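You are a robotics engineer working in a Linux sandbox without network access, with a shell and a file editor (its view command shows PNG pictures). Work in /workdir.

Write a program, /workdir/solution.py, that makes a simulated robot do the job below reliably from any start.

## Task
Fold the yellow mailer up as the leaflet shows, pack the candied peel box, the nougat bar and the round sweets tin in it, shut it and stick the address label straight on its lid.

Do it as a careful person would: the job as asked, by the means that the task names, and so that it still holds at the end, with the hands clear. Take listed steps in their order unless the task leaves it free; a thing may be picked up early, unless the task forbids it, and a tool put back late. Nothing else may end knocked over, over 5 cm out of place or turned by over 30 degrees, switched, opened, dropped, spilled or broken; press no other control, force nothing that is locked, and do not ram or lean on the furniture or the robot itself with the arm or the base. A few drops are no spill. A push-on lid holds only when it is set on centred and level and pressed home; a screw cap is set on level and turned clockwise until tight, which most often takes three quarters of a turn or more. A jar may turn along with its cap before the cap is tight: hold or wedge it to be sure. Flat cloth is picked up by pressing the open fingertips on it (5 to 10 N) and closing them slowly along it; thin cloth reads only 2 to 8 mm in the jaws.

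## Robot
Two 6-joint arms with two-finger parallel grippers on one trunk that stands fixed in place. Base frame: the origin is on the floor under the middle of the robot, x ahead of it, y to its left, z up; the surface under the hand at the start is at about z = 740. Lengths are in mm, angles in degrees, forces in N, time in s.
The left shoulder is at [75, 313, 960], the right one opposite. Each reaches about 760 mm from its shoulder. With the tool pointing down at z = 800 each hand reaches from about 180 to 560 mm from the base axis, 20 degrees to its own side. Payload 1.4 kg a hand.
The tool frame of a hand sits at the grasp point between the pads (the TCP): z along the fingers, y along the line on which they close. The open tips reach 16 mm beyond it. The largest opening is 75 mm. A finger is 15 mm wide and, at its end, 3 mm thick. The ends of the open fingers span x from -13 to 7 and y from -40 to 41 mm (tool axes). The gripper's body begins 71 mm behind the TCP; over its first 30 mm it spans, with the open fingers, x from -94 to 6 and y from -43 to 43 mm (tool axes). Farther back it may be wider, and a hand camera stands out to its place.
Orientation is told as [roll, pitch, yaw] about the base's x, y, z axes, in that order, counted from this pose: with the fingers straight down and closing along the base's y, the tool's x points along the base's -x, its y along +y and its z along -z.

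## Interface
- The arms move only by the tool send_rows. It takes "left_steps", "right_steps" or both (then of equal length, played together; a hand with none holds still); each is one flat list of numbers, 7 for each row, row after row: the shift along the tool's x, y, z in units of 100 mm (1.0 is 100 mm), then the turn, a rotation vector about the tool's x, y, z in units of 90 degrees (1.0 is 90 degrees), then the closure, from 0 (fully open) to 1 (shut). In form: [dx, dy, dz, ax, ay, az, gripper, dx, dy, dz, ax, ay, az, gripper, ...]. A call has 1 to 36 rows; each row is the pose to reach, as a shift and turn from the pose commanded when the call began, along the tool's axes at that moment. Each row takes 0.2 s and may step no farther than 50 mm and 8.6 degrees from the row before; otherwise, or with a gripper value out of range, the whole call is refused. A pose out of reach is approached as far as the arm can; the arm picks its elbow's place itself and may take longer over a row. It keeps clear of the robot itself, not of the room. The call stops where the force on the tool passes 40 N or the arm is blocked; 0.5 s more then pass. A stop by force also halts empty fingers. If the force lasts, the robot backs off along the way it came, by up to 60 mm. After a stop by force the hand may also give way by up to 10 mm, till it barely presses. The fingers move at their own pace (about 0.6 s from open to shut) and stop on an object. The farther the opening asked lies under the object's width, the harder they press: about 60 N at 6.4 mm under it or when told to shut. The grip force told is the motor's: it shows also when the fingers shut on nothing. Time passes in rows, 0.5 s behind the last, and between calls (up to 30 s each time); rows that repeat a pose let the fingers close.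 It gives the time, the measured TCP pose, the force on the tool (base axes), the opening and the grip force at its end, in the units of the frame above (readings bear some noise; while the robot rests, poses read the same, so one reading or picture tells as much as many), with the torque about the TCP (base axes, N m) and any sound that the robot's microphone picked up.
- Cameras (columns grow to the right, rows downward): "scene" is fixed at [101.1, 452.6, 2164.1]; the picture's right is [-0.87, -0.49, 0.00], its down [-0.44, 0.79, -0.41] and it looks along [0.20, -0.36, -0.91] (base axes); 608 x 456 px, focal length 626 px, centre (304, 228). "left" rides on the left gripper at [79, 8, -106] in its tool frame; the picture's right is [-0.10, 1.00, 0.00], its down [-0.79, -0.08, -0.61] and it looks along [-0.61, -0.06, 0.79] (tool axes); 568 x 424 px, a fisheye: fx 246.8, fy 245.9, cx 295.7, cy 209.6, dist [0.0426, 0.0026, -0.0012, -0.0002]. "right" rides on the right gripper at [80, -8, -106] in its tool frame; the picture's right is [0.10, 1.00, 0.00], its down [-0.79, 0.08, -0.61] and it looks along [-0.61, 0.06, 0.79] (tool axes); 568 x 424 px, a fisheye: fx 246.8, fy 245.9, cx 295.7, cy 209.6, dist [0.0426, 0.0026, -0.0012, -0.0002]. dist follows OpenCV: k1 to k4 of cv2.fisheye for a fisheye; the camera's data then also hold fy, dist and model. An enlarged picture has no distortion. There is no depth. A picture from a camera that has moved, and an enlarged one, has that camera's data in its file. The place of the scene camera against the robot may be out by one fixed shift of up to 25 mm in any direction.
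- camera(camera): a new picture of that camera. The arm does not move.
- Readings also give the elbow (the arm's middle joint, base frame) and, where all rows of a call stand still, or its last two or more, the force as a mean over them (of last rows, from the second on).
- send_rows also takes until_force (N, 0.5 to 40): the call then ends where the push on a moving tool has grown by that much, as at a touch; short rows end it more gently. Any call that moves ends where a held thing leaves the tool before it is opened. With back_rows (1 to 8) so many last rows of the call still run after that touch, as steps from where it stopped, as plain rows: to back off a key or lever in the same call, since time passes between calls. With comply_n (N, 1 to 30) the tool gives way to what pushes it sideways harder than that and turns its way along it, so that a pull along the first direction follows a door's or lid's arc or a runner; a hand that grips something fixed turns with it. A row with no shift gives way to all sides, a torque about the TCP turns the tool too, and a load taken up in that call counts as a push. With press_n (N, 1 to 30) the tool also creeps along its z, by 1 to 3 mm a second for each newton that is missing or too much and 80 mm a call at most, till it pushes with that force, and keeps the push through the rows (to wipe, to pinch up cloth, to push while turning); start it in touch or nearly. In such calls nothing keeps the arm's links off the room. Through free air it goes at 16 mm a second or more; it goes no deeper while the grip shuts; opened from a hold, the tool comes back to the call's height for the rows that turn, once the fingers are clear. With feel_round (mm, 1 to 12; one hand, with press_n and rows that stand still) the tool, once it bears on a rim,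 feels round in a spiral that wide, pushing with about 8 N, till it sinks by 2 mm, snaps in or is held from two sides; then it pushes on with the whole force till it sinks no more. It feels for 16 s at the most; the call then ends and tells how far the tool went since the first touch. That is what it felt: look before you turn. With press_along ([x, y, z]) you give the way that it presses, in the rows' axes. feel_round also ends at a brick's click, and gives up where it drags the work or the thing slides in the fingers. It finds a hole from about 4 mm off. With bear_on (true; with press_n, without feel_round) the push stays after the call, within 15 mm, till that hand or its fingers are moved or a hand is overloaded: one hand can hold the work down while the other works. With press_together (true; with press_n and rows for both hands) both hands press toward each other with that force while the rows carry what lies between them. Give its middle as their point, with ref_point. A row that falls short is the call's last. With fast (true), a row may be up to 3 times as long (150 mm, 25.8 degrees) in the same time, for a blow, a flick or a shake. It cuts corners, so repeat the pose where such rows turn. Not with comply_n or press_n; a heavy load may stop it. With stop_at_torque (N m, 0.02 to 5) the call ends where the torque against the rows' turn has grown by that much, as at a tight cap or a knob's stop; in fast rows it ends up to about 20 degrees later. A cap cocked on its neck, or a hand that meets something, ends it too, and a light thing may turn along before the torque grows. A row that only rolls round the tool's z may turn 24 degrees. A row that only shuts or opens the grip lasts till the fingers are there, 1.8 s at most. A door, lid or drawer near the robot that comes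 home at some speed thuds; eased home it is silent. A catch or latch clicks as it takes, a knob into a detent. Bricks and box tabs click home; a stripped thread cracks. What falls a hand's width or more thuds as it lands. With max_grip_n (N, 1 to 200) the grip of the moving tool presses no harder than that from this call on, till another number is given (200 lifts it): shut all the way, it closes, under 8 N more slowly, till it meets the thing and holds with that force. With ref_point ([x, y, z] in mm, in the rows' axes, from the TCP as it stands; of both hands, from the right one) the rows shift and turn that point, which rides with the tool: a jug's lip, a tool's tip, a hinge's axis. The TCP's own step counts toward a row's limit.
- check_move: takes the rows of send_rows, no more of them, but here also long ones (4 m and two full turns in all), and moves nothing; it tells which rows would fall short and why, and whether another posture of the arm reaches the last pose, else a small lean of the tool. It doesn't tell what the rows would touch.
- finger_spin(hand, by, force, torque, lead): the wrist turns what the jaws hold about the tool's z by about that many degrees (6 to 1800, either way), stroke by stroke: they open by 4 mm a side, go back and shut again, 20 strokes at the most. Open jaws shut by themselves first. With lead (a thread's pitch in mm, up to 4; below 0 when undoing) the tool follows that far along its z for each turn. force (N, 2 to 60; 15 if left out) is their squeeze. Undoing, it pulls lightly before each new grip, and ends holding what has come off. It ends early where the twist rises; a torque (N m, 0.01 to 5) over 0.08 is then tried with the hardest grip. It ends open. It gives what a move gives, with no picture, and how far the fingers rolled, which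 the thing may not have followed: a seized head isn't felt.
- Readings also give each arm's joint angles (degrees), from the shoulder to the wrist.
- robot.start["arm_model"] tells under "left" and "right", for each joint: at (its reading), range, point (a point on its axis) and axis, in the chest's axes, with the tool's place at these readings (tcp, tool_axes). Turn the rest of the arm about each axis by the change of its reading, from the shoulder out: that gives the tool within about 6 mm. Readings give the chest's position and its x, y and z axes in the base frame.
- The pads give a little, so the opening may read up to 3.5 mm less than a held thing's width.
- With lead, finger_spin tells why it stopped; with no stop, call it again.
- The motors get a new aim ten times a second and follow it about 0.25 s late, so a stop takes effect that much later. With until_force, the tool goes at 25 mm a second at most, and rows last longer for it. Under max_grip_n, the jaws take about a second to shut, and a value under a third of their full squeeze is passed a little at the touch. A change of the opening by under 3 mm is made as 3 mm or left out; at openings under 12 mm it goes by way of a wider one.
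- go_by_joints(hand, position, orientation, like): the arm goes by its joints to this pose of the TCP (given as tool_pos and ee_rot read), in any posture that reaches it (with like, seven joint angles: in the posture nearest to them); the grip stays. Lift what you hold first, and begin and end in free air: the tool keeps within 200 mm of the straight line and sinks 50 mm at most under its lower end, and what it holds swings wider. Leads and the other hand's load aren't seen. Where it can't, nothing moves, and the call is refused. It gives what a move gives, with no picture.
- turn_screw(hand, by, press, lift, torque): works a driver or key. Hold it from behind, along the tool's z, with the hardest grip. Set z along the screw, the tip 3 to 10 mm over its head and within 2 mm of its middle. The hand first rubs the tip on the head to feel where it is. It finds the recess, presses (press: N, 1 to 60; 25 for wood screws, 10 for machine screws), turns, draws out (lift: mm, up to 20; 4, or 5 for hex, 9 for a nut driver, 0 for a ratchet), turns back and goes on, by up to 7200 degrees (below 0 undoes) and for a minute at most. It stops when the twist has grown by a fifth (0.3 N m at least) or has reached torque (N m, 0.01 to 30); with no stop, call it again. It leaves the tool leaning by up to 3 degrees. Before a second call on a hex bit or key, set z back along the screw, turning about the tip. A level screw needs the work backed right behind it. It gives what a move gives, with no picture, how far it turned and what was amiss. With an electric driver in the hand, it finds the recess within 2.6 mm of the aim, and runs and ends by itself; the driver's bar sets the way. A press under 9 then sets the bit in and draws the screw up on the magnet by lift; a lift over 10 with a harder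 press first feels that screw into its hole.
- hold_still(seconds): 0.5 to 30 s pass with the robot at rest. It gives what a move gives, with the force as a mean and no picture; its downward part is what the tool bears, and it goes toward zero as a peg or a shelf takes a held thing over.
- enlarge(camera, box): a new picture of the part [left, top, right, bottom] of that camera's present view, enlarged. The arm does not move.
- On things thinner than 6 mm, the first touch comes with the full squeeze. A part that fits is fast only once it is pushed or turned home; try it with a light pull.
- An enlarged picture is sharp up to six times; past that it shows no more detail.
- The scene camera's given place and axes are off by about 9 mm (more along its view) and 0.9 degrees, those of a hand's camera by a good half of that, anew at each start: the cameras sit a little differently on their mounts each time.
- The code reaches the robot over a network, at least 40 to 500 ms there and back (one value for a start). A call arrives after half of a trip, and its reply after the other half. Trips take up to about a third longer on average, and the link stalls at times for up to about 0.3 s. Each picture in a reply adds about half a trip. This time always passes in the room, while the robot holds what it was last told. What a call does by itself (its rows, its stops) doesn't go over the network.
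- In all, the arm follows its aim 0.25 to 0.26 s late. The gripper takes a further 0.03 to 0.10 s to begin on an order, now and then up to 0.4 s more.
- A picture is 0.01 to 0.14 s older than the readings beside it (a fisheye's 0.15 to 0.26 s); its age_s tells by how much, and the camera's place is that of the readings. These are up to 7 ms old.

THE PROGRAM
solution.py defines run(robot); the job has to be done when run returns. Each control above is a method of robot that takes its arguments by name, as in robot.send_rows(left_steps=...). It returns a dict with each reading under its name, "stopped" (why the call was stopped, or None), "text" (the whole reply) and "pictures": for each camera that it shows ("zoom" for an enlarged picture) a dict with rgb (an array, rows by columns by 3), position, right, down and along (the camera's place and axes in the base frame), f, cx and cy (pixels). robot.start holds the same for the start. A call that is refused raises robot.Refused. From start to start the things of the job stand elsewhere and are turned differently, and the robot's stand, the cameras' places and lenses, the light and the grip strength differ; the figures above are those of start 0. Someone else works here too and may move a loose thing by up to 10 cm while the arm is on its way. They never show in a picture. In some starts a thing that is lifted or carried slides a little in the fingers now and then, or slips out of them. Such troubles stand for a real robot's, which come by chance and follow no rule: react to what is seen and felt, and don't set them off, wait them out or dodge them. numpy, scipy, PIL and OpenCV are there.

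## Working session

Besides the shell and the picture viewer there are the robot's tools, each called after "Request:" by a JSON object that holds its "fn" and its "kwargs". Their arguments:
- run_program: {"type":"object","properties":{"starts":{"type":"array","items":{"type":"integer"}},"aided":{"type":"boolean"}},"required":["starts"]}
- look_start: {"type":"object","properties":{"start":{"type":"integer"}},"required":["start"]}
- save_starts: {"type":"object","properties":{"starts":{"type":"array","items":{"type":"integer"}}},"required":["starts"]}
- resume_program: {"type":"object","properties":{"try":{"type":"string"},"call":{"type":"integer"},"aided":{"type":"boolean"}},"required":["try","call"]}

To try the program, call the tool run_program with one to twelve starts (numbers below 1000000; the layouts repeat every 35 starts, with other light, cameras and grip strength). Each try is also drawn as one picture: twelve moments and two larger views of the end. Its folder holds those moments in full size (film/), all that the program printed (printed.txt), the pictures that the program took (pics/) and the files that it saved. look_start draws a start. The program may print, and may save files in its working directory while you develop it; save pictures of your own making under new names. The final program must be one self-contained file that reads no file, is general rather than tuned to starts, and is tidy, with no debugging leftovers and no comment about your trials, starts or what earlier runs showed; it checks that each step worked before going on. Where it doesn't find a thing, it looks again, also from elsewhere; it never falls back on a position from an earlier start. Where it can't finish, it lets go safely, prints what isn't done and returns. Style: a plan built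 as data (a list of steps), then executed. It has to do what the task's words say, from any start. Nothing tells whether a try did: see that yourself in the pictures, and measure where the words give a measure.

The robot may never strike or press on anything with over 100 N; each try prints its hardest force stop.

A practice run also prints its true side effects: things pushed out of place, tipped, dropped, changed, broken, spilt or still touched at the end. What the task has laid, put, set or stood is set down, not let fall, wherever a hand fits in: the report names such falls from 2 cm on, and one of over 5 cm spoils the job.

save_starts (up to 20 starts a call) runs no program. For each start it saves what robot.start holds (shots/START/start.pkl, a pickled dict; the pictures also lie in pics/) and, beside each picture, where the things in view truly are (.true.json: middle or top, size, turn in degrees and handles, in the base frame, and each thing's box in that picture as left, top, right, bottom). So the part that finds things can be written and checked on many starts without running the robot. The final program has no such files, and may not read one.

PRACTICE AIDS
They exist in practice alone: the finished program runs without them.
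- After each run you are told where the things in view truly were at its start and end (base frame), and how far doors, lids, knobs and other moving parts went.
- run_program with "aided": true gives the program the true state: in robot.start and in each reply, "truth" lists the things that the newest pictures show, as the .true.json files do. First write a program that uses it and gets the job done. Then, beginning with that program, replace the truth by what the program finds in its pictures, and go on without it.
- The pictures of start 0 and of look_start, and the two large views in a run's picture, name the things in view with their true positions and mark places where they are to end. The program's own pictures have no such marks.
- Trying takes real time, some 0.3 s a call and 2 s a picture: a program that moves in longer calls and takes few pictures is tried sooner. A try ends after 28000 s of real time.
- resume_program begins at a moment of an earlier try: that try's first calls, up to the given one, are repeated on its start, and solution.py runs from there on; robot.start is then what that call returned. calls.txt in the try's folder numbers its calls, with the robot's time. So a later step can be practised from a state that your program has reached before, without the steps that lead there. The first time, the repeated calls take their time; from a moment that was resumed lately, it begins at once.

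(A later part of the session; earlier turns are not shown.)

```bash
cd /workdir && cat dev/fold.py
```

```text
from mailer import *
from harness import note, log, snap, seen, save

HAND = {1: 'right', -1: 'left'}
UP = np.array([0, 0, 1.])


def placed(rig, ways):
    """Waypoints given in the mailer's frame, in the base frame."""
    ways = [w if isinstance(w, Way) else Way(w) for w in ways]
    return [w._replace(pose=rig.box @ w.pose, force=rig.box[:3, :3] @ np.array(w.force, float)) for w in ways]


def go(rig, side, ways, speed=70, settle=0, **options):
    rig.move(speed, settle, options, **{HAND[side]: placed(rig, ways)})


def raised(T, height):
    return rigid(p=[0, 0, height]) @ T


def moved(T, u=0., v=0., z=0.):
    return rigid(p=[u, v, z]) @ T


def fly(rig, side, pose, gap, height=60, within=1.5, out=0, via=()):
    """Go through free air to a pose in the mailer's frame, coming in from `height` above it and `out` to the side."""
    hand = HAND[side]
    poses = [rig.box @ T for T in (*via, moved(pose, side * out, 0, height))]
    rig.move(220, **{hand: [Way(P, gap=gap) for P in rig.route(hand, *poses)]})
    rig.reach(110, within, **{hand: rig.box @ pose})


def leave(rig, side, height=70, out=30):
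    arm = rig.arm[HAND[side]]
    rig.move(120, **{arm.hand: [arm.goal, rigid(p=rig.box[:3, 0] * side * out + UP * height) @ arm.goal]})


def park(rig, *sides):
    rig.move(250, **{HAND[side]: rig.route(HAND[side], park_pose(HAND[side])) for side in sides})


def room(rig, side, poses):
    return min(rig.arm[HAND[side]].margin(rig.box @ T) for T in poses)


def hold_base(rig, side, force=22):
    """Press the base on the table with both fingertips."""
    arm = rig.arm[HAND[side]]
    arm.point = np.array([6, 0, 16.])
    at = lambda z: hand_pose([side * 50, 4, z], [side, 0, 0], side * 35, -7, arm.point)
    fly(rig, side, at(22), 30, 70, 2.5, 0, [moved(at(22), side * 130, -15, 90)])
    go(rig, side, [at(1), Way(at(1), -force * UP)], 30)


def let_go_base(rig, side):
    T = inv(rig.box) @ rig.arm[HAND[side]].goal
    go(rig, side, [T, moved(T, 0, 0, 15), moved(T, side * 40, -5, 90), moved(T, side * 170, -15, 110)], 120)


def hold_flap(rig, side, v=0, force=24):
    """Press the flat side wall on the table, clear of all that the front and back walls sweep."""
    rig.arm[HAND[side]].point = TIP
    at = lambda z: aim([side * 155, v, z], side, 28)
    fly(rig, side, at(28), 0, within=2.5)
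    go(rig, side, [at(3), Way(at(3), -force * UP)], 30)


def shift(rig, x, y, yaw, ends, span=143.5, squeeze=3.):
    """Slide the blank to this pose between the fingertips of both hands, each at the front (-1) or back (1) edge of a side wall."""
    target = flat_pose(x, y, yaw)
    at = lambda side, off, z: hand_pose([side * (span + off), ends[side] * (57.5 + off), z], [side, 0, 0])
    push = lambda side: np.array([-side * squeeze, -ends[side] * 1.5, -4])
    for hand in HANDS:
        rig.arm[hand].point = TIP
    rig.move(220, **{hand: [Way(P, gap=0) for P in rig.route(hand, rig.box @ at(side, 7, 90))] for side, hand in HAND.items()})
    rig.reach(110, 2.5, **{hand: rig.box @ at(side, 7, 18) for side, hand in HAND.items()})
    rig.move(28, 1, **{hand: placed(rig, [at(side, 7, 0), Way(at(side, 7, 0), -4 * UP), Way(at(side, 0, 0), push(side))]) for side, hand in HAND.items()})
    note(rig, 'pressed')
    paths = {hand: [] for hand in HANDS}
    for t in (0.05, 0.25, 0.5, 0.75, 1):
        T = between(rig.box, target, t)
        for side, hand in HAND.items():
            way = apply(target, at(side, 0, 0)[:3, 3]) - apply(rig.box, at(side, 0, 0)[:3, 3])
            paths[hand].append(Way(T @ at(side, 0, 0), T[:3, :3] @ push(side) + 1.3 * way / max(np.linalg.norm(way), 8)))
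    rig.move(45, 2, **paths)
    rig.mailer.state.update(x=x, y=y, yaw=yaw)
    rig.box = target
    note(rig, 'shifted')
    rig.move(90, **{hand: placed(rig, [at(side, 5, 1), at(side, 12, 40), raised(at(side, 12, 100), 0)]) for side, hand in HAND.items()})


def peel(rig, sides, pivot, out, straight, squeeze, weight, top=55):
    """Raise a flat flap: one fingertip holds the card at the crease, the other finger's pad takes the flap's edge along.
    The places are given for the right hand; of `sides`, the hand does it that can lean farthest."""
    def pose(side, lean, z=CARD):
        way, edge = np.array([side * out[0], out[1], 0.]), np.array([side * straight[0], straight[1], 0.])
        inner = np.array([0, -(OPEN / 2 + 1.2) * np.sign(np.cross(-UP, edge) @ way), 16])
        return hand_pose([side * pivot[0], pivot[1], z], edge, *(-lean * way[:2]), inner), inner, way
    top, _, side = max((lean, min(room(rig, s, [pose(s, -2)[0], pose(s, lean)[0]]), 99), s) for s in sides for lean in range(20, top + 1, 5)
                       if lean == 20 or room(rig, s, [pose(s, -2)[0], pose(s, lean)[0]]) > 7)
    arm, at = rig.arm[HAND[side]], lambda lean, z=CARD: pose(side, lean, z)[0]
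    _, inner, way = pose(side, 0)
    push = -weight * UP - 2 * way
    arm.point = inner * [1, 0.4, 1]
    fly(rig, side, at(-2, 22), OPEN, within=1.)
    go(rig, side, [Way(at(-2), -2 * UP), Way(at(-2), -0.7 * weight * UP)], 30, 1)
    note(rig, 'down', [arm.hand])
    go(rig, side, [Way(at(-2), push, 0)], 30, 4, max_grip_n=squeeze)
    arm.point = inner
    note(rig, 'shut', [arm.hand])
    if arm.width > 58:
        go(rig, side, [Way(at(lean), push) for lean in np.linspace(0, top, 6)], 45, 2)
    held = arm.width > 58
    note(rig, f'top {top}', [arm.hand])
    rig.move(40, 1, {'max_grip_n': 200}, **{arm.hand: Way(arm.goal, arm.force, OPEN)})
    leave(rig, side, 60, 0)
    park(rig, side)
    return held


def polar(angle, r):
    return r * np.cos(np.radians(angle)), r * np.sin(np.radians(angle))


def back_wall_pose(side, angle):
    """The shut fingers behind the lid: at first under its far corner, and once it is upright with their tips on its face."""
    along = np.interp(angle, [15, 50, 90, 130, 145], [178, 164, 146, 118, 102])
    behind = np.interp(angle, [15, 50, 90, 130], [40, 31, 7, 6])
    (a, b), (c, d) = polar(angle, along), polar(angle - 90, behind)
    return aim([side * np.interp(angle, [15, 35], [50, 38]), 54 + a + c + np.interp(angle, [15, 75], [17, 0]), b + d + 1.4], side,
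               np.interp(angle, [15, 35, 100, 160], [42, 50, 50, 35]), np.interp(angle, [30, 75], [-30, 0]), np.interp(angle, [110, 160], [0, 50]))


def dwell(rig, seconds):
    for _ in range(int(np.ceil(seconds / 30))):
        rig.wait(seconds / np.ceil(seconds / 30))


def fold_back_wall(rig, side, top=147, seconds=50):
    arm = rig.arm[HAND[side]]
    arm.point = TIP
    at = lambda u, z: aim([side * u, 251, z], side, 40, -30)
    way = lambda a: Way(back_wall_pose(side, a), (0, *polar(a + 90, 1.5)))
    fly(rig, side, at(86, 9), 0, 110, 2.5)
    go(rig, side, [at(60, 8)], 50); note(rig, 'under', [arm.hand])
    go(rig, side, [way(a) for a in (20, 28, 35, 50, 60, 70, 80, 90, 100, 110, 120, 130, 138, top)], 80, 2); note(rig, 'top')
    dwell(rig, seconds); note(rig, 'dwelt')
    back = [back_wall_pose(side, a) for a in (138, 125, 110, 95)]
    go(rig, side, back + [aim([side * 60, 85, 150], side, 50), aim([side * 175, 100, 170], side, 50)], 110); note(rig, 'off')


def front_wall_way(side, angle):
    """The outer finger's pad on the front wall's edge, and from upright on its tip on the wall's face."""
    v, z = np.array([np.interp(angle, [8, 20, 40, 60, 90, 120, 150, 170], row) for row in
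                     ([-126, -122, -110, -90, -57, -27, -5, 2], [2.5, 13, 35, 51, 56, 52, 32, 12])])
    gap = np.interp(angle, [110, 150], [36, 14])
    return Way(hand_pose([-side * 35, v, z], [side, 0, 0], side * 28, np.interp(angle, [0, 90], [-18, -12]), [6, side * gap / 2, 16]), gap=gap)


def fold_front_wall(rig, side, top, start):
    arm = rig.arm[HAND[side]]
    arm.point = np.array([6, side * 18, 16.])
    first = front_wall_way(side, start)
    fly(rig, side, rigid(p=[0, -14, 0]) @ raised(first.pose, max(6 - apply(first.pose, arm.point)[2], 0)), first.gap, 70, 2)
    note(rig, 'beside', [arm.hand])
    go(rig, side, [front_wall_way(side, a)._replace(force=(0, *polar(90 - a, 2.5)) if a > 45 else (0, 2, 1.5)) for a in (start, 40, 60, 90, 120, top)], 50, 2); note(rig, 'top')
    dwell(rig, 40); note(rig, 'dwelt')
    go(rig, side, [front_wall_way(side, a) for a in (120, 90)] + [rigid(p=[0, -25, 30]) @ front_wall_way(side, 90).pose], 90); note(rig, 'off')
    leave(rig, side, 50, 60)


def push_away(rig, x):
    """Push the blank away from the robot by the raised ends of its side walls."""
    at = lambda side, v, z: hand_pose([side * 224, v, z], [side, 0, 0])
    far = x - rig.box[0, 3]
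    for hand in HANDS:
        rig.arm[hand].point = TIP
    rig.move(220, **{hand: [Way(P, gap=0) for P in rig.route(hand, rig.box @ at(side, -64, 90))] for side, hand in HAND.items()})
    rig.reach(110, 1.5, **{hand: rig.box @ at(side, -64, 7) for side, hand in HAND.items()})
    rig.move(50, 2, **{hand: placed(rig, [at(side, far - 53, 7)]) for side, hand in HAND.items()})
    rig.move(120, **{hand: placed(rig, [at(side, far - 62, 12), at(side, far - 66, 110)]) for side, hand in HAND.items()})
    rig.mailer.state['x'] = x
    rig.box = rig.mailer.pose


def ear_pose(side, end, wall, angle, off=0.):
    """The shut fingertips on the outer face of an ear that stands at this angle to its wall."""
    (c, s), (a, b) = polar(wall, 1), polar(angle, 1)
    up, inward, out = np.array([0, end * c, s]), np.array([0, -end * s, c]), np.array([side, 0, 0])
    height, radius = np.interp(angle, [100, 150], [26, 18]), np.interp(angle, [0, 50, 110, 150], [36, 31, 31, 35])
    tip = [side * 84.9, end * 54, 1.4] + height * up + radius * (a * out + b * inward) + (6.5 + off) * (b * out - a * inward)
    turn = np.interp(angle, [0, 30, 60, 90, 120, 150], [0, 0, -12, -25, -35, -42] if end > 0 else [-5, -9, -14, -18, -18, -18])
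    return aim(tip, side, 50, turn)


def fold_ear(rig, side, end, top=158):
    """Sweep an ear round with the shut fingers, far enough for it to stay square to its wall."""
    arm = rig.arm[HAND[side]]
    arm.point = TIP
    wall = rig.mailer.state['B' if end > 0 else 'F']
    at = lambda angle, off=0.: ear_pose(side, end, wall + np.interp(angle, [0, 60, 130], [3, 3, -7]), angle, off)
    push = lambda angle: 1.5 * np.array([-side * np.sin(np.radians(angle)), -end * np.cos(np.radians(angle)), 0])
    fly(rig, side, rigid(p=[side * 35, 0, 22]) @ at(0, 14), 0, 60, 4)
    rig.reach(90, 2.5, **{arm.hand: rig.box @ at(0, 14)})
    for angles in ((0, 20, 40), (60, 80), (100, 120), (140, top)):
        go(rig, side, [Way(at(a), push(a)) for a in angles], 70, 1); note(rig, f'ear {angles[-1]}', [arm.hand])
    rig.wait(2); note(rig, 'ear top', [arm.hand])
    go(rig, side, [at(a) for a in (140, 120, 100, 80)] + [aim([side * 125, end * 5, 50], side, 50, -15), aim([side * 175, 0, 85], side, 50, -5)], 110); note(rig, 'ear off', [arm.hand])


def set_upright(rig, side):
    """Push the back and front walls upright again, after their ears have drawn them outward."""
    arm, state = rig.arm[HAND[side]], rig.mailer.state
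    arm.point = TIP
    back = lambda u, v: aim([side * u, v, 100], side, 50, np.interp(v, [62, 130], [4, -16]))
    front = lambda v: hand_pose([side * 55, v, 55], [side, 0, 0], side * 28, -14)
    far = 86 + 100 / np.tan(np.radians(state['B']))
    go(rig, side, [back(205, 40), back(190, far), back(160, far)], 140)
    go(rig, side, [back(66, far), Way(back(66, far - 20), (0, -1, 0)), Way(back(66, 57), (0, -1, 0))], 70, 3); note(rig, 'B upright', [arm.hand])
    go(rig, side, [back(66, 95), back(175, 100), back(205, 90), back(205, -20)], 120); note(rig, 'off', [arm.hand])
    far = -80 - 55 / np.tan(np.radians(state['F']))
    fly(rig, side, front(far), 0, 45, 6, 90)
    go(rig, side, [Way(front(far + 15), (0, 1, 0)), Way(front(-56), (0, 1, 0))], 70, 3); note(rig, 'F upright', [arm.hand])
    go(rig, side, [front(-85), moved(front(-90), side * 60, 0, 45), moved(front(-60), side * 160, 0, 45)], 120); note(rig, 'off', [arm.hand])


ROLL_PATH = [(247, 7, 20, 0), (235, 7, 20, 0), (225, 24, 28, 0), (201, 53, 40, 0), (169, 91, 45, 0), (122, 116, 45, 30), (80, 120, 45, 50), (58, 112, 42, 56), (44, 95, 35, 60),
             (40, 74, 25, 60), (44, 52, 13, 52), (56, 36, 5, 38), (70, 29, 0, 23)]


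def roll_way(side, u, z, lean, gap):
    return Way(hand_pose([side * u, -4, z], [0, -1, 0], side * lean, np.interp(u, [120, 220], [-30, -20]), [0, side * gap / 2, 16]), gap=gap)


def roll_side(rig, side):
    """Raise a side wall, roll its inner wall over the ears and pinch the tabs into their slots."""
    arm = rig.arm[HAND[side]]
    arm.point = TIP
    ways = [roll_way(side, *p) for p in ROLL_PATH]
    fly(rig, side, ways[0].pose, 0, 70, 1.5)
    steps = np.diff(np.array(ROLL_PATH)[:, :2], axis=0)
    ways = [way._replace(force=1.2 * np.array([side * d[0], 0, d[1]]) / np.linalg.norm(d)) for way, d in zip(ways[1:], steps)]
    for part in (ways[:5], ways[5:9], ways[9:11], ways[11:]):
        go(rig, side, part, 60, 1); note(rig, 'roll', [arm.hand])
```

```bash
cd /workdir && cat dev/ctl.py dev/harness.py
```

```text
from vis import *
import re
from collections import namedtuple

HANDS = ('left', 'right')
STIFFNESS = np.radians([80, 80, 80, 10, 10, 10.])      # N m a degree
FRICTION = np.array([0.3, 1.0, 0.65, 0.75, 0.6, 0.55])    # degrees by which each joint trails its order


OPEN = 75.
Way = namedtuple('Way', 'pose force gap', defaults=((0, 0, 0), None))     # where to be, how to push there, the jaws' opening


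class Trouble(Exception):
    """A step that can't be carried on."""


def gravity(hand, q):
    """Torque (N m) that the arm's own weight puts on each joint."""
    P, A, T = arm_frames(hand, q)
    masses = [(1.4, (P[1] + P[2]) / 2, 1), (1.0, (P[2] + P[3]) / 2, 2), (0.4, (P[3] + P[4]) / 2, 3), (0.35, P[4], 4),
              (0.65, apply(T, [-35, 0, -95]), 5)]
    return np.array([sum(9.81e-3 * m * ((c - P[j])[0] * A[j, 1] - (c - P[j])[1] * A[j, 0]) for m, c, k in masses if k >= j)
                     for j in range(6)])


def between(A, B, t):
    d = untwist(inv(A) @ B)
    return A @ twist(d * t)


def distance(A, B):
    d = untwist(inv(A) @ B)
    return np.linalg.norm(d[:3]), np.linalg.norm(d[3:])


TIP = np.array([0, 0, 16.])
BULK = np.array([(87, 0, -117, 26), (-44, 0, -166, 55), (-44, 0, -110, 32), *[(x, y, -64, 10) for x in (-90, 0) for y in (-55, 55)]])   # balls round a hand
DECK = np.array([(40, 0, 872), (120, 410, 22)])       # its middle and half its size


class Arm:
    """One arm: what it reads, where its tool truly is, and what it was last told."""

    def __init__(self, hand, reply):
        self.hand = hand
        self.offset, self.flex, self.play = np.zeros(6), np.array([0, .1, .1, .8, .8, 0]), 0.25
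        self.mount = np.eye(4)
        self.heading = np.zeros(6)
        self.slack, self.q = 0., None
        self.read(reply)
        self.told = self.reading.copy()
        self.goal, self.force, self.gap, self.point = self.pose, np.zeros(3), OPEN, TIP

    def read(self, reply):
        self.reading = rigid(rpy2R(reply[self.hand + '_ee_rot']), reply[self.hand + '_tool_pos'])
        self.width = reply[self.hand + '_grip_width']
        q = np.delete(reply[self.hand + '_joint angles'], 2)
        fine = arm_joints(self.hand, self.reading)
        q = fine if fine is not None and np.abs(fine - q).max() < 0.3 else q
        if self.q is not None:
            self.slack = float(np.clip(self.slack + (q[0] - self.q[0]) / 0.25, -1, 1))
        self.q = q

    def restart(self):
        """After a call that was cut short, the motors aim at where the arm stands."""
        self.force, self.heading = np.zeros(3), np.zeros(6)
        self.told, self.goal = self.reading.copy(), self.pose
        self.ordered = self.aimed = self.q.copy()

    def error(self, q, slack):
        """True joint angles less the read ones, in free air."""
        return self.offset + self.flex * gravity(self.hand, q) - np.eye(6)[0] * self.play * slack

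    def torque(self, q, force):
        """What each joint has to give (N m) for this push of the tool."""
        P, A, T = arm_frames(self.hand, q)
        return np.sum(np.cross(apply(T, self.point) - P, force) * A, 1) * 1e-3

    @property
    def pose(self):
        return arm_frames(self.hand, self.q + self.error(self.q, self.slack) - self.flex * self.torque(self.q, self.force))[2]

    @property
    def tip(self):
        return apply(self.pose, TIP)

    def margin(self, T):
        """What is left at a true pose to the nearest joint limit (degrees) or to the robot's deck (mm)."""
        q = arm_joints(self.hand, T)
        if q is None:
            return -99.
        parts = np.vstack([apply(T, BULK[:, :3]), arm_frames(self.hand, q)[0][3]])
        deck = np.linalg.norm(np.maximum(np.abs(parts - DECK[0]) - DECK[1], 0), axis=1) - np.r_[BULK[:, 3], 45]
        q = q - self.offset
        return float(min(*(np.minimum(q - LIMITS[:, 0], LIMITS[:, 1] - q) - [0, 0, 16, 0, 0, 0]), *deck))

    def orders(self, ways):
        """Poses to tell the motors, so that the tool passes these true poses and pushes with these forces."""
        out, at, heading, slack = [], self.q.copy(), self.heading.copy(), self.slack
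        for T, force, _ in ways:
            true = arm_joints(self.hand, T)
            if true is None:
                raise Trouble(f'the {self.hand} arm is too short for its path')
            q = true - self.error(true, slack)
            if abs(q[0] - at[0]) > 0.3:
                slack = np.sign(q[0] - at[0])
                q = true - self.error(true, slack)
            moved = np.abs(q - at) > 0.12
            heading = np.where(moved, np.sign(q - at), heading)
            at = np.where(moved, q, at)
            give = self.torque(true, force) * (1 / STIFFNESS + self.flex)
            order = np.clip(q + heading * FRICTION + give, LIMITS[:, 0] + 4, LIMITS[:, 1] - 4)
            out.append(arm_frames(self.hand, order)[2])
        self.heading, self.aimed, self.ordered = heading, q, order
        return out


class Rig:
    """Both arms and the cameras."""

    def __init__(self, robot):
        self.robot, self.reply = robot, robot.start
        self.arm = {h: Arm(h, robot.start) for h in HANDS}
        self.scene = View(robot.start['pictures']['scene'])
        self.heard = []

    def take(self, reply):
        self.reply = reply
        for arm in self.arm.values():
            arm.read(reply)

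    def wait(self, seconds):
        self.take(self.robot.hold_still(seconds=seconds))

    def move(self, speed=150., settle=0, options=None, again=3, **paths):
        """Take the tools through waypoints (one, or a list): each a true pose, or a Way."""
        dense = {}
        for h, path in paths.items():
            arm = self.arm[h]
            ways = [Way(arm.goal, arm.force, arm.gap)]
            for way in path if isinstance(path, list) else [path]:
                way = way if isinstance(way, Way) else Way(way)
                ways.append(way._replace(force=np.array(way.force, float), gap=ways[-1].gap if way.gap is None else way.gap))
            costs = [max(d / speed, a / min(speed / 3, 32), np.linalg.norm(p.force - q.force) / 20, abs(p.gap - q.gap) / 100) / 0.2
                     for p, q in zip(ways, ways[1:]) for d, a in [distance(p.pose, q.pose)]]
            dense[h] = (ways, np.r_[0, np.cumsum(np.maximum(costs, 1e-6))])
        count = max(int(np.ceil(marks[-1] - 1e-3)) for _, marks in dense.values()) or 1
        rows = {}
        for h, (ways, marks) in dense.items():
            rows[h] = []
            for t in np.interp(np.linspace(0, marks[-1], count + 1)[1:], marks, np.arange(len(ways))):
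                k = min(int(t), len(ways) - 2)
                p, q, t = ways[k], ways[k + 1], t - k
                gap = p.gap + t * (q.gap - p.gap)
                rows[h].append(Way(between(p.pose, q.pose, t), p.force + t * (q.force - p.force), q.gap if gap < 12 else gap))
        rest = self.play(rows, settle, options or {})
        if rest and again > 0:
            blocked = 'passed its limit' in self.why
            self.move(min(speed, 100) / 2 if blocked else speed, settle, options, again - (3 if blocked else 1), **rest)
        elif rest:
            raise Trouble('a hand met something in its way')

    def play(self, rows, settle, options):
        """Send the rows; where a stop on force cuts them short, tell which are left."""
        told = {h: self.arm[h].orders(ways) for h, ways in rows.items()}
        last, steps = {h: self.arm[h].told for h in rows}, []
        for k in range(len(next(iter(rows.values())))):
            n = max(int(max(d / 48, a / 8.3)) + 1 for d, a in (distance(last[h], told[h][k]) for h in rows))
            steps += [{h: (between(last[h], told[h][k], (i + 1) / n), rows[h][k].gap, k) for h in rows} for i in range(n)]
            last = {h: told[h][k] for h in rows}
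        steps += [steps[-1]] * settle
        for h, ways in rows.items():
            self.arm[h].goal, self.arm[h].force, self.arm[h].gap = ways[-1]
        for first in range(0, len(steps), 36):
            part = steps[first:first + 36]
            self.take(self.robot.send_rows(**options, **{
                h + '_steps': [float(x) for step in part for x in (*untwist(inv(self.arm[h].told) @ step[h][0]) / [100, 100, 100, 90, 90, 90],
                                                                   np.clip(1 - step[h][1] / OPEN, 0, 1))] for h in rows}))
            for h in rows:
                self.arm[h].told = part[-1][h][0]
            short = [h for h in HANDS if self.reply['stopped'] or f'{h} hand out of reach' in self.reply['text']]
            holding = {h: Way(a.goal, a.force) for h, a in self.arm.items() if h in short and h not in rows and a.force.any()}
            for h in short:
                self.arm[h].restart()
            why = self.reply['stopped'] or ''
            row = re.search(r'row (\d+).*(passed its limit|left the tool)', why)
            if holding:
                self.move(30, again=0, **holding)
            self.why = why
            if short:
                return row and {h: rows[h][part[max(int(row[1]) - 2, 0)][h][2]:] for h in rows}

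    def trim(self, hand, gain=1.):
        """In free air and at rest: learn what the motors were truly told from where the arm has got to."""
        arm = self.arm[hand]
        arm.told = arm_frames(hand, arm.ordered + gain * (arm.q - arm.aimed))[2]

    def reach(self, speed=150., within=1.5, **paths):
        """Move through free air, and correct till the fingertips are there."""
        self.move(speed, 2, **paths)
        paths = {h: self.arm[h].goal for h in paths}
        for _ in range(3):
            misses = {h: np.linalg.norm(self.arm[h].tip - apply(T, TIP)) for h, T in paths.items()}
            if max(misses.values()) > max(within, 25):
                raise Trouble('a hand met something in its way')
            for h in paths:
                self.trim(h)
            paths = {h: T for h, T in paths.items() if misses[h] > within or distance(self.arm[h].pose, T)[1] > max(within, 1.5)}
            if not paths:
                return
            self.move(speed, 1, **paths)

    def route(self, hand, *poses):
        """Poses on the way through these ones, with the joints turning evenly between them."""
        joints = [arm_joints(hand, T) for T in (self.arm[hand].goal, *poses)]
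        if any(q is None for q in joints):
            raise Trouble(f'the {hand} arm is too short for its path')
        return [arm_frames(hand, a + (b - a) * t)[2] for a, b in zip(joints, joints[1:]) for t in np.linspace(0, 1, 9)[1:]]

    def look(self, camera, box=None):
        """A new picture, with the camera where it truly is."""
        if box is None:
            view = View(self.robot.camera(camera=camera)['pictures'][camera])
        else:
            view = View(self.robot.enlarge(camera=camera, box=[int(x) for x in box])['pictures']['zoom'])
        if camera == 'scene':
            view.pose = self.scene.pose.copy()
        else:
            arm = self.arm[camera]
            view.pose = arm.pose @ arm.told_mount @ arm.mount
        return view

    def zoom(self, points, margin=10):
        """The scene camera's picture of the part where these points lie."""
        px = self.scene.project(points)
        height, width = self.scene.rgb.shape[:2]
        low, high = np.clip(px.min(0) - margin, 0, [width - 40, height - 40]), np.clip(px.max(0) + margin, 40, [width, height])
        return self.look('scene', [*low, *high])


def tool_pose(tip, along, straight):
    """Tool pose with the fingertips' middle at `tip`, the fingers `along`, and their straight edge (the camera's side) toward `straight`."""
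    z = np.asarray(along, float) / np.linalg.norm(along)
    x = np.asarray(straight, float) - z * (np.asarray(straight, float) @ z)
    x /= np.linalg.norm(x)
    return rigid(np.array([x, np.cross(z, x), z]).T, np.asarray(tip, float) - 16 * z)


def park_pose(hand):
    return tool_pose([230, -470 * SIDE[hand], 960], [0, 0, -1], [-1, 0, 0])


def survey_poses(arm, blank):
    """Poses from which a hand's camera sees the flat blank, with the joints well spread."""
    s, poses = SIDE[arm.hand], []
    out = blank[:3, 3] - [60, -300 * s, TABLE]
    out /= np.linalg.norm(out)
    across = np.cross([0, 0, s], out)
    for ahead, aside, height, lean, tilt, spin in [(-70, -60, 150, 0, 0, -40), (-110, 10, 90, 35, -20, -10), (-20, -70, 80, 25, 30, 50),
                                                   (20, 0, 110, 10, 0, 0), (40, 60, 90, 40, 15, 30), (-40, 80, 100, 15, -25, -45),
                                                   (-60, 20, 70, 50, 20, -20), (-30, -30, 130, 0, -10, 80)]:
        R = rot(out, -s * tilt) @ rot(np.cross(out, [0, 0, 1]), lean) @ rot([0, 0, s], spin)
        T = tool_pose(blank[:3, 3] + ahead * out + aside * across + [0, 0, height], R @ [0, 0, -1], R @ -out)
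        if arm.margin(T) > 8:
            poses.append(T)
    return poses


def calibrate(rig, blank, sights, tips):
    """Fit both arms' errors, the hand cameras' mounts and the blank's pose to what the cameras saw."""
    loads = [gravity(h, q) for h, q, _, _ in sights]
    usual = np.r_[np.zeros(6), [.1, .1, .8, .8], .25, np.zeros(6)]
    spread = np.r_[np.full(6, 2.), [.08, .15, .6, .6], .1, [4, 4, 10, .7, .7, .7]]

    def unpack(x):
        for h, part in zip(HANDS, x[3:].reshape(2, -1)):
            arm, p = rig.arm[h], usual + spread * part
            arm.offset, arm.flex, arm.play, arm.mount = p[:6], np.r_[0, p[6:10], 0], p[10], twist(p[11:])
        return blank @ twist([x[0] * 20, x[1] * 20, 0, 0, 0, x[2] * 1.5])

    def misfits(x):
        T, out = unpack(x), []
        for (h, q, slack, camera), load in zip(sights, loads):
            arm = rig.arm[h]
            model = arm_frames(h, q + arm.offset + arm.flex * load - np.eye(6)[0] * arm.play * slack)[2]
            out.append(untwist(inv(model) @ T @ camera @ inv(arm.told_mount @ arm.mount)))
        return np.array(out)

    def errors(x):
        out = [np.ravel(misfits(x) / [1.2, 1.2, 1.2, .3, .3, .3]), x]
        for h, view, points, px in tips:
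            arm = rig.arm[h]
            out.append(np.ravel(view.project(points, arm.told_mount @ arm.mount) - px) / 1.)
        return np.concatenate(out)

    x = least_squares(errors, np.zeros(3 + 2 * len(usual)), loss='soft_l1', f_scale=2., max_nfev=12).x
    return unpack(x), np.linalg.norm(misfits(x)[:, :3], axis=1)


def survey(rig):
    """Find the flat blank, and use it as a target to calibrate the arms and the cameras."""
    rig.reach(220, 30, **{h: park_pose(h) for h in HANDS})
    view = rig.look('scene')
    blank, score = find_blank(view)
    rig.scene.pose = fit_camera(view, blank, (8, 4, 2))[0]
    view = rig.zoom(apply(blank, np.c_[OUTLINE, 0 * OUTLINE[:, 0]]))
    rig.scene.pose, misfit, seen = fit_camera(view, blank, (6, 3, 2))
    sights, tips = [], []
    for h in HANDS:
        arm, closeups = rig.arm[h], []
        for T in survey_poses(arm, blank):
            rig.move(220, 4, **{h: T})
            raw = View(rig.robot.camera(camera=h)['pictures'][h])
            arm.told_mount = inv(arm.reading) @ raw.told
            pose, misfit, seen = fit_camera(raw, blank, (40, 25, 12, 6, 3, 2))
            if seen.sum() > 70 and np.median(np.abs(misfit)) < 0.7:
                sights.append((h, arm.q.copy(), arm.slack, inv(blank) @ pose))
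            if len(closeups) < 3:
                closeups.append(View(rig.robot.enlarge(camera=h, box=[206, 130, 386, 260])['pictures']['zoom']))
        close = closeups[0]
        close.pose, close.bright = arm.told_mount, np.max([c.bright for c in closeups], 0)
        found = fingertips(close, np.eye(4), arm.width)
        if found:
            tips.append((h, close, *found))
        rig.trim(h)
        rig.move(220, **{h: [between(arm.goal, park_pose(h), 0.4) + rigid(np.zeros((3, 3)), [0, 0, 40]) - np.diag([0, 0, 0, 1]), park_pose(h)]})
    placed, misfit = calibrate(rig, blank, sights, tips)
    rig.scene.pose = placed @ inv(blank) @ rig.scene.pose
    for arm in rig.arm.values():
        arm.goal = arm.pose
    rig.box = placed
    rig.debug = dict(sights=sights, tips=[(h, a, b) for h, _, a, b in tips], misfit=misfit)


def hand_pose(tip, straight, u=0., v=0., point=TIP):
    """Tool pose with its `point` at `tip` and its body leaning by these angles toward +u and +v."""
    T = tool_pose(tip, [-np.tan(np.radians(u)), -np.tan(np.radians(v)), -1], straight)
    return T @ rigid(p=TIP - np.asarray(point))


def aim(tip, side, lean, azimuth=0., roll=0., point=TIP):
    """Tool pose with its `point` at `tip`, leaning toward that side (1: +u) and from there by `azimuth` toward +v; its camera is toward
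    the robot, and `roll` turns the camera up."""
    R = rot([0, 0, side], azimuth) @ rot([0, side, 0], lean) @ rot([0, 0, -side], roll)
    return tool_pose(tip, R @ [0, 0, -1], R @ [0, -1, 0]) @ rigid(p=TIP - np.asarray(point))
"""Dev only: logs calls, saves the rig's state after each step so a try can be resumed."""
import pickle, os, glob, time, traceback, numpy as np
np.set_printoptions(suppress=True, linewidth=220, precision=1)
LOG = None
def log(*a):
    print(*a, file=LOG, flush=True)
SHORT = {'front wall':'F','back wall':'B','right front ear':'rfe','left front ear':'lfe','right back ear':'rbe','left back ear':'lbe','right outer wall':'rO','left outer wall':'lO',
 'right wall top':'rT','left wall top':'lT','right inner wall':'rI','left inner wall':'lI','right lid wing':'rW','left lid wing':'lW'}
def angles(truth):
    out = []
    for t in truth or []:
        n = t['name'].replace('yellow mailer ', '')
        if 'now' in t and abs(t['now']) > 1.6: out.append(f"{SHORT.get(n, n)}={t['now']:.{int(abs(t['now'])<10)}f}")
        if t['name'] == 'yellow mailer': out.append(f"box={t['centre'][0]:.0f},{t['centre'][1]:.0f},{t['yaw']:.0f},t{t['tilt']}")
    return ' '.join(sorted(out))
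class Spy:
    def __init__(s, robot, n=0):
        s._r, s.n, s.start, s.Refused, s.truth, s.t = robot, n, robot.start, robot.Refused, robot.start.get('truth'), 0
    def __getattr__(s, name):
        f = getattr(s._r, name)
        def call(**kw):
            s.n += 1
            r = f(**kw)
            s.truth = r.get('truth', s.truth); s.t = r.get('time_s', s.t)
            extra = [l for l in r['text'].split('\n') if not l.startswith(('time_s', 'left_', 'right_', 'chest', 'left joints', 'right joints', 'taken')) and 'times; it has' not in l and not l.startswith(('stops so far', 'stopped in row'))]
            if extra or r['stopped']: log(f'   !{s.n} {name}', r['stopped'], extra)
            return r
        return call
def start(robot, Rig, state=None):
    global LOG
    LOG = open('log.txt', 'w')
    if state:
        run, n = state
        rig = pickle.load(open(glob.glob(f'/workdir/runs/{run}*/state_{n}.pkl')[0], 'rb'))
        rig.robot = Spy(robot, n)
        for a in rig.arm.values(): a.__dict__.setdefault('point', np.array([0, 0, 16.])); a.__dict__.setdefault('gap', 75 * (1 - a.__dict__.get('grip', 0)))
    else:
        rig = Rig(Spy(robot))
    return rig
def save(rig, name=''):
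    spy = rig.robot; rig.robot = None; reply = rig.reply
    rig.reply = {k: v for k, v in reply.items() if k not in ('pictures', 'truth')}
    rig.view = rig.votes = None
    pickle.dump(rig, open(f'state_{spy.n}.pkl', 'wb')); rig.robot = spy
    log(f'== {name} call {spy.n} t={spy.t}', angles(spy.truth))
def note(rig, name='', hands=('left', 'right')):
    B = np.linalg.inv(rig.box); s = ''
    for h in hands:
        a = rig.arm[h]; p = B @ a.pose; g = B @ a.goal; tip = (p[:3, :3] @ a.point + p[:3, 3]).round(); lean = np.degrees(np.arctan2(-p[:2, 2], -p[2, 2]))
        V = lambda x: ','.join(f'{k:.0f}' for k in x)
        s += f" {h[0]}:({V(tip)}) e({V(tip - (g[:3, 3] + g[:3, :3] @ a.point))}) L({V(lean)}) w{a.width:.1f} f{np.linalg.norm(rig.reply[h + '_force']):.0f}"
    record(rig)
    log(f'{rig.robot.n} {name}{s} |', angles(rig.robot.truth))
DATA = []
def record(rig):
    r = rig.reply
    DATA.append({h: dict(told=a.told.copy(), q=a.q.copy(), F=r.get(h + '_mean force', r[h + '_force']), M=r[h + '_wrist_torque']) for h, a in rig.arm.items()})
    pickle.dump(DATA, open('data.pkl', 'wb'))
def snap(rig, name, half=200, centre=(0, 40, 40), hands=()):
    import cv2
    from kin import apply
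    c = np.array(centre); 
    v = rig.zoom(apply(rig.box, [c + [a * half, b * half * .8, 0] for a in (-1, 1) for b in (-1, 1)]), 0)
    ims = [v.rgb] + [cv2.resize(rig.look(h).rgb, (611, 456)) for h in hands]
    im = np.ascontiguousarray(np.hstack(ims)[:, :, ::-1]); cv2.putText(im, f'{rig.robot.n} {name}', (5, 18), 0, .6, (255, 255, 255), 2)
    cv2.imwrite(f'snap_{rig.robot.n:04d}.png', im)
    note(rig, name)
def overlay(rig, name='', hands=()):
    import cv2
    v, m = rig.view, rig.mailer
    im = np.ascontiguousarray(v.rgb[:, :, ::-1]).copy()
    for c in m.corners(m.state): cv2.polylines(im, [np.round(v.project(c) * 16).astype(np.int32)], True, (255, 60, 0), 1, cv2.LINE_AA, 4)
    im = np.hstack([cv2.resize(im, (608, 456))] + [cv2.resize(rig.look(h).rgb[:, :, ::-1], (611, 456)) for h in hands])
    cv2.putText(im, f'{rig.robot.n} {name}', (5, 18), 0, .6, (255, 255, 255), 2)
    cv2.imwrite(f'snap_{rig.robot.n:04d}.png', im)
def seen(rig, name='', pic=True, hands=(), **spans):
    from mailer import locate
    t = time.process_time(); q = locate(rig, **spans); s = rig.mailer.state
    log(f'{rig.robot.n} SEE {name} {q} {time.process_time()-t:.1f}s', ' '.join(f'{k}={s[k]:.1f}' for k in ['x', 'y', 'yaw', *spans]), '|', angles(rig.robot.truth))
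    if pic: overlay(rig, name, hands)
def attach(rig):
    from mailer import Mailer, colour_split
    from kin import apply
    rig.mailer = Mailer(rig.box)
    rig.split = colour_split(rig.zoom(np.vstack(rig.mailer.corners(rig.mailer.state)), 14), rig.mailer); log('split', rig.split)
```

```bash
cd /workdir && cat dev/mailer.py dev/dry.py
```

```text
from ctl import *


def rectangle(u0, u1, v0, v1):
    return np.array([(u0, v0), (u1, v0), (u1, v1), (u0, v1)], float)


def panel_table():
    """Each panel's parent, a point on its crease, the crease's axis and its outline, all as the blank lies flat."""
    ear = np.array([(84.9, 56.5), (130.5, 56.5), (134.4, 60.5), (134.4, 108.5), (109.5, 122.8), (84.9, 124.5)])
    wing = np.array([(76.6, 129), (88, 130.5), (99, 135), (110, 142), (125, 156), (140, 173), (140, 201.5), (76.6, 223.5)])
    tuck = np.array([(-71.8, 229.6), (71.8, 229.6), (71.8, 274), (69, 286), (61, 293.5), (49, 296), (-49, 296), (-61, 293.5), (-69, 286), (-71.8, 274)])
    table = {'base': (None, (0, 54), (-1, 0, 0), rectangle(-88.3, 88.3, -54, 54)),
             'F': ('base', (0, -54), (-1, 0, 0), np.array([(-84.9, -126.3), (-11, -126.3), (0, -115.5), (11, -126.3), (84.9, -126.3), (84.9, -54), (-84.9, -54)])),
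             'B': ('base', (0, 54), (1, 0, 0), rectangle(-84.9, 84.9, 54, 127)),
             'lid': ('B', (0, 127), (1, 0, 0), rectangle(-76.6, 76.6, 127, 229.6)),
             'tuck': ('lid', (0, 229.6), (1, 0, 0), tuck)}
    for s, n in ((1, 'r'), (-1, 'l')):
        for name, parent, u, outline in [('fe', 'F', 84.9, ear * [1, -1]), ('be', 'B', 84.9, ear), ('W', 'lid', 76.6, wing),
                                         ('O', 'base', 88.3, rectangle(88.3, 161.3, -54.8, 54.8)),
                                         ('T', n + 'O', 161.3, rectangle(161.3, 168.2, -51, 51)),
                                         ('I', n + 'T', 168.2, np.array([(168.2, -51), (238, -48), (238, 48), (168.2, 51)]))]:
            table[n + name] = (parent, (s * u, 0), (0, -s, 0), outline * [s, 1])
    return table


PANELS = panel_table()


def panel_frames(angles):
    """For each panel, the motion that takes it from the flat blank to its folded place."""
    frames = {None: np.eye(4)}
    for name, (parent, point, axis, _) in PANELS.items():
        R = cv2.Rodrigues(np.radians(angles.get(name, 0.)) * np.array(axis, float))[0]
        point = np.array([*point, CARD / 2])
        frames[name] = frames[parent] @ rigid(R, point - R @ point)
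    return frames


def rim_samples():
    out = {}
    for name, (_, _, _, outline) in PANELS.items():
        if cv2.contourArea(outline.astype(np.float32), True) < 0:
            outline = outline[::-1]
        p, n, _ = edge_samples(outline, 5., 6.5) if name[1:] != 'T' else (np.zeros((0, 2)),) * 3
        keep = ~((np.abs(p[:, 0]) > 237) & (np.abs(np.abs(p[:, 1]) - 28) < 13))
        out[name] = np.c_[p, np.full(len(p), 2.)][keep], np.c_[-n[:, 1], n[:, 0], np.zeros(len(p))][keep]
    return out


RIMS = rim_samples()


class Mailer:
    """Where the mailer stands and how far each crease is folded: x, y, yaw and an angle for each panel."""

    def __init__(self, pose):
        self.state = {'x': pose[0, 3], 'y': pose[1, 3], 'yaw': np.degrees(np.arctan2(pose[1, 0], pose[0, 0]))}

    @property
    def pose(self):
        return flat_pose(self.state['x'], self.state['y'], self.state['yaw'])

    @staticmethod
    def frames(state):
        pose = flat_pose(state['x'], state['y'], state['yaw'])
        return {name: pose @ T for name, T in panel_frames(state).items() if name}

    def corners(self, state):
        return [apply(T, np.c_[PANELS[name][3], np.full(len(PANELS[name][3]), 2.)]) for name, T in self.frames(state).items()]

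    def silhouette(self, view, state, scale=1.):
        corners = self.corners(state)
        px = np.round(((view.project(np.vstack(corners)) + 0.5) * scale - 0.5) * 16).astype(np.int32)
        mask = np.zeros((np.array(view.bright.shape) * scale).astype(int), np.uint8)
        for outline in np.split(px, np.cumsum([len(c) for c in corners])[:-1]):
            cv2.fillPoly(mask, [outline], 1, shift=4)
        return mask

    def rim(self, state):
        frames = self.frames(state)
        return (np.vstack([apply(frames[name], p) for name, (p, _) in RIMS.items()]),
                np.vstack([d @ frames[name][:3, :3].T for name, (_, d) in RIMS.items()]))

    def search(self, view, votes, spans, rounds=2):
        """Try each free value in turn over its span, for the silhouette that covers the yellow best."""
        small = cv2.resize(votes, None, fx=0.5, fy=0.5, interpolation=cv2.INTER_AREA)
        start = dict(self.state)
        for k in range(rounds):
            for name, span in spans.items():
                values = self.state.get(name, 0.) + np.linspace(-span, span, 13) / (1 + 2 * k)
                scores = [np.sum(small[:m.shape[0], :m.shape[1]] * m) - 6 * ((x - start.get(name, 0.)) / span) ** 2 for x in values
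                          for m in [self.silhouette(view, {**self.state, name: x}, 0.5)]]
                self.state[name] = values[np.argmax(scores)]

    def refine(self, view, votes, spans, reaches=(8, 4, 2)):
        """Lay the silhouette's rim on the yellow's edges; tells how many of its points in sight were met, and of how many."""
        names, start = list(spans), dict(self.state)
        usual, spread = np.array([start.get(n, 0.) for n in names]), np.array([spans[n] for n in names], float)
        for reach in reaches:
            X, D = self.rim(self.state)
            px = view.project(X)
            along = view.project(X + D) - px
            n = np.c_[along[:, 1], -along[:, 0]] / (np.linalg.norm(along, axis=1, keepdims=True) + 1e-9)
            mask = self.silhouette(view, self.state).astype(np.float32)
            cover = view.sample(mask, px[:, None] + np.array([-7, -3, 3, 7])[None, :, None] * n[:, None])
            side = cover[:, :2].mean(1) - cover[:, 2:].mean(1)
            n *= np.sign(side)[:, None]
            ts = np.arange(-reach - 3, reach + 3.01, 0.5)
            line = px[:, None] + ts[None, :, None] * n[:, None]
            y, known = view.sample(view.yellow, line), view.sample(votes, line) != 0
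            drop = y[:, 4:-8] - y[:, 8:-4]
            k = np.argmax(drop, 1).clip(1, drop.shape[1] - 2)
            a, b, c = (drop[np.arange(len(k)), k + i] for i in (-1, 0, 1))
            edge = px + (ts[k + 6] + 0.5 * np.clip((a - c) / (2 * np.minimum(a - 2 * b + c, -1e-6)), -1, 1))[:, None] * n
            sight = (np.abs(side) > 0.9) & known[:, 0] & known[:, -1]
            ok = sight & (b > 0.12) & (b >= np.maximum(a, c))

            def errors(x):
                at = view.project(self.rim({**start, **dict(zip(names, usual + spread * x))})[0][ok])
                return np.r_[np.sum((at - edge[ok]) * n[ok], 1), x * 0.7]
            now = (np.array([self.state.get(n, 0.) for n in names]) - usual) / spread
            fit = least_squares(errors, now, loss='cauchy', f_scale=reach / 3, max_nfev=5, diff_step=None)
            self.state.update(zip(names, usual + spread * fit.x))
        return int(np.sum(np.abs(fit.fun[:ok.sum()]) < 1.2)), int(sight.sum())


def yellow_votes(view, split):
    """For each pixel: 1 where the card is, -1 where the table is, 0 for what may hide the card (dark, white or grey)."""
    smooth = cv2.GaussianBlur(view.rgb.astype(np.float32), (0, 0), 1.2)
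    total = smooth.sum(2) + 30
    warm = (smooth[..., 0] - smooth[..., 2]) / total
    return np.where(view.yellow > split[0], 1, np.where((warm > split[1]) & (view.bright > split[2]), -1, 0)).astype(np.float32)


def colour_split(view, mailer):
    """Limits between the card, the table and the robot, from a picture in which the mailer's place is known."""
    mask = mailer.silhouette(view, mailer.state)
    inside = cv2.erode(mask, np.ones((7, 7))) > 0
    around = (cv2.dilate(mask, np.ones((31, 31))) > 0) & (cv2.dilate(mask, np.ones((9, 9))) == 0)
    r, g, b = np.median(view.rgb[around].astype(float), 0)
    return (np.median(view.yellow[inside]) + np.median(view.yellow[around])) / 2, 0.62 * (r - b) / (r + g + b + 30), 0.35 * r


def locate(rig, **spans):
    """Look where the mailer is now; `spans` tells which creases may have moved, and how far."""
    box = rig.mailer
    view = rig.zoom(np.vstack(box.corners(box.state)), 14)
    votes = yellow_votes(view, rig.split)
    spans = {'x': 18, 'y': 18, 'yaw': 9, **spans}
    box.search(view, votes, spans)
    met, seen = box.refine(view, votes, spans)
    rig.box, rig.view, rig.votes = box.pose, view, votes
    return met, seen
"""Dev only: plays the step functions on ideal arms and tells clearances."""
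import sys, inspect
from plan import arm_pts, arms_dist, deck_dist, panel_dist
from mailer import *
import harness
harness.log = lambda *a: None
harness.note = harness.snap = harness.seen = harness.save = lambda *a, **k: None
class DryArm(Arm):
    def __init__(s, hand):
        s.hand = hand; s.offset = np.zeros(6); s.flex = np.zeros(6); s.play = 0; s.slack = 0; s.heading = np.zeros(6)
        s.goal, s.force, s.gap, s.point = park_pose(hand), np.zeros(3), OPEN, TIP; s.q = arm_joints(hand, s.goal); s.width = OPEN
class Dry(Rig):
    def __init__(s, x, y, yaw=-90, quiet=False, near=6, **angles):
        s.arm = {h: DryArm(h) for h in HANDS}; s.box = flat_pose(x, y, yaw); s.mailer = Mailer(s.box); s.mailer.state.update(angles)
        s.quiet, s.near, s.worst, s.blocks, s.heard, s.follow = quiet, near, {}, {}, [], None
        s.reply = {'text': '', 'stopped': None}; s.time = 0
    def wait(s, seconds): s.time += seconds
    def trim(s, *a): pass
    def reach(s, speed=150., within=1.5, **paths): s.move(speed, 2, **paths)
    def play(s, rows, settle, options):
        where = [f'{f.function}:{f.lineno}' for f in inspect.stack(0)[1:7] if f.function not in ('move', 'reach', 'go', 'fly', '<module>')][0]
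        n = len(next(iter(rows.values()))); hits = {}; low = {}; s.time += 0.2 * (n + settle) + 1
        frames = s.mailer.frames(s.mailer.state)
        for k in range(n):
            pts = {}
            for h, arm in s.arm.items():
                if h in rows: arm.goal, arm.force, arm.gap = rows[h][k]; arm.width = arm.gap
                q = arm_joints(h, arm.goal)
                if q is None: print(where, h, 'OUT OF REACH'); continue
                arm.q = q; pts[h] = arm_pts(h, arm.goal, arm.gap)
                if h in rows:
                    low['m' + h[0]] = min(low.get('m' + h[0], 99), arm.margin(arm.goal))
                    for name, (T, half) in s.blocks.items():
                        low[name] = min(low.get(name, 999), np.linalg.norm(np.maximum(np.abs(apply(inv(T), pts[h])) - half, 0), axis=1).min())
                    far = np.linalg.norm(pts[h] - arm.tip, axis=1) > arm.gap / 2 + 25
                    low['table'] = min(low.get('table', 999), pts[h][far, 2].min() - TABLE)
                    if not s.quiet:
                        X = pts[h][np.linalg.norm(pts[h] - s.box[:3, 3], axis=1) < 340]
                        for name, T in frames.items():
                            if len(X):
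                                d = panel_dist(T, PANELS[name][3], X); i = d.argmin()
                                if d[i] < s.near:
                                    old = hits.get((h[0], name), (99, k, k, 0))
                                    hits[h[0], name] = (min(old[0], d[i]), old[1], k, apply(inv(arm.goal), X[i])[2] if d[i] < old[0] else old[3])
            if len(pts) == 2: low['arms'] = min(low.get('arms', 999), arms_dist(pts['left'][::2], pts['right'][::2])[0])
        for key, v in low.items():
            if v < s.worst.get(key, (999,))[0]: s.worst[key] = (v, where)
        if hits: print(where, ' '.join(f'{h}-{name}:{d:.0f}[{a}-{b}/{n}]z{z:.0f}' for (h, name), (d, a, b, z) in hits.items()))
    def report(s, name=''):
        print('==', name, ' '.join(f'{k}={v:.0f}@{w}' for k, (v, w) in sorted(s.worst.items()) if v < 45)); s.worst = {}
```

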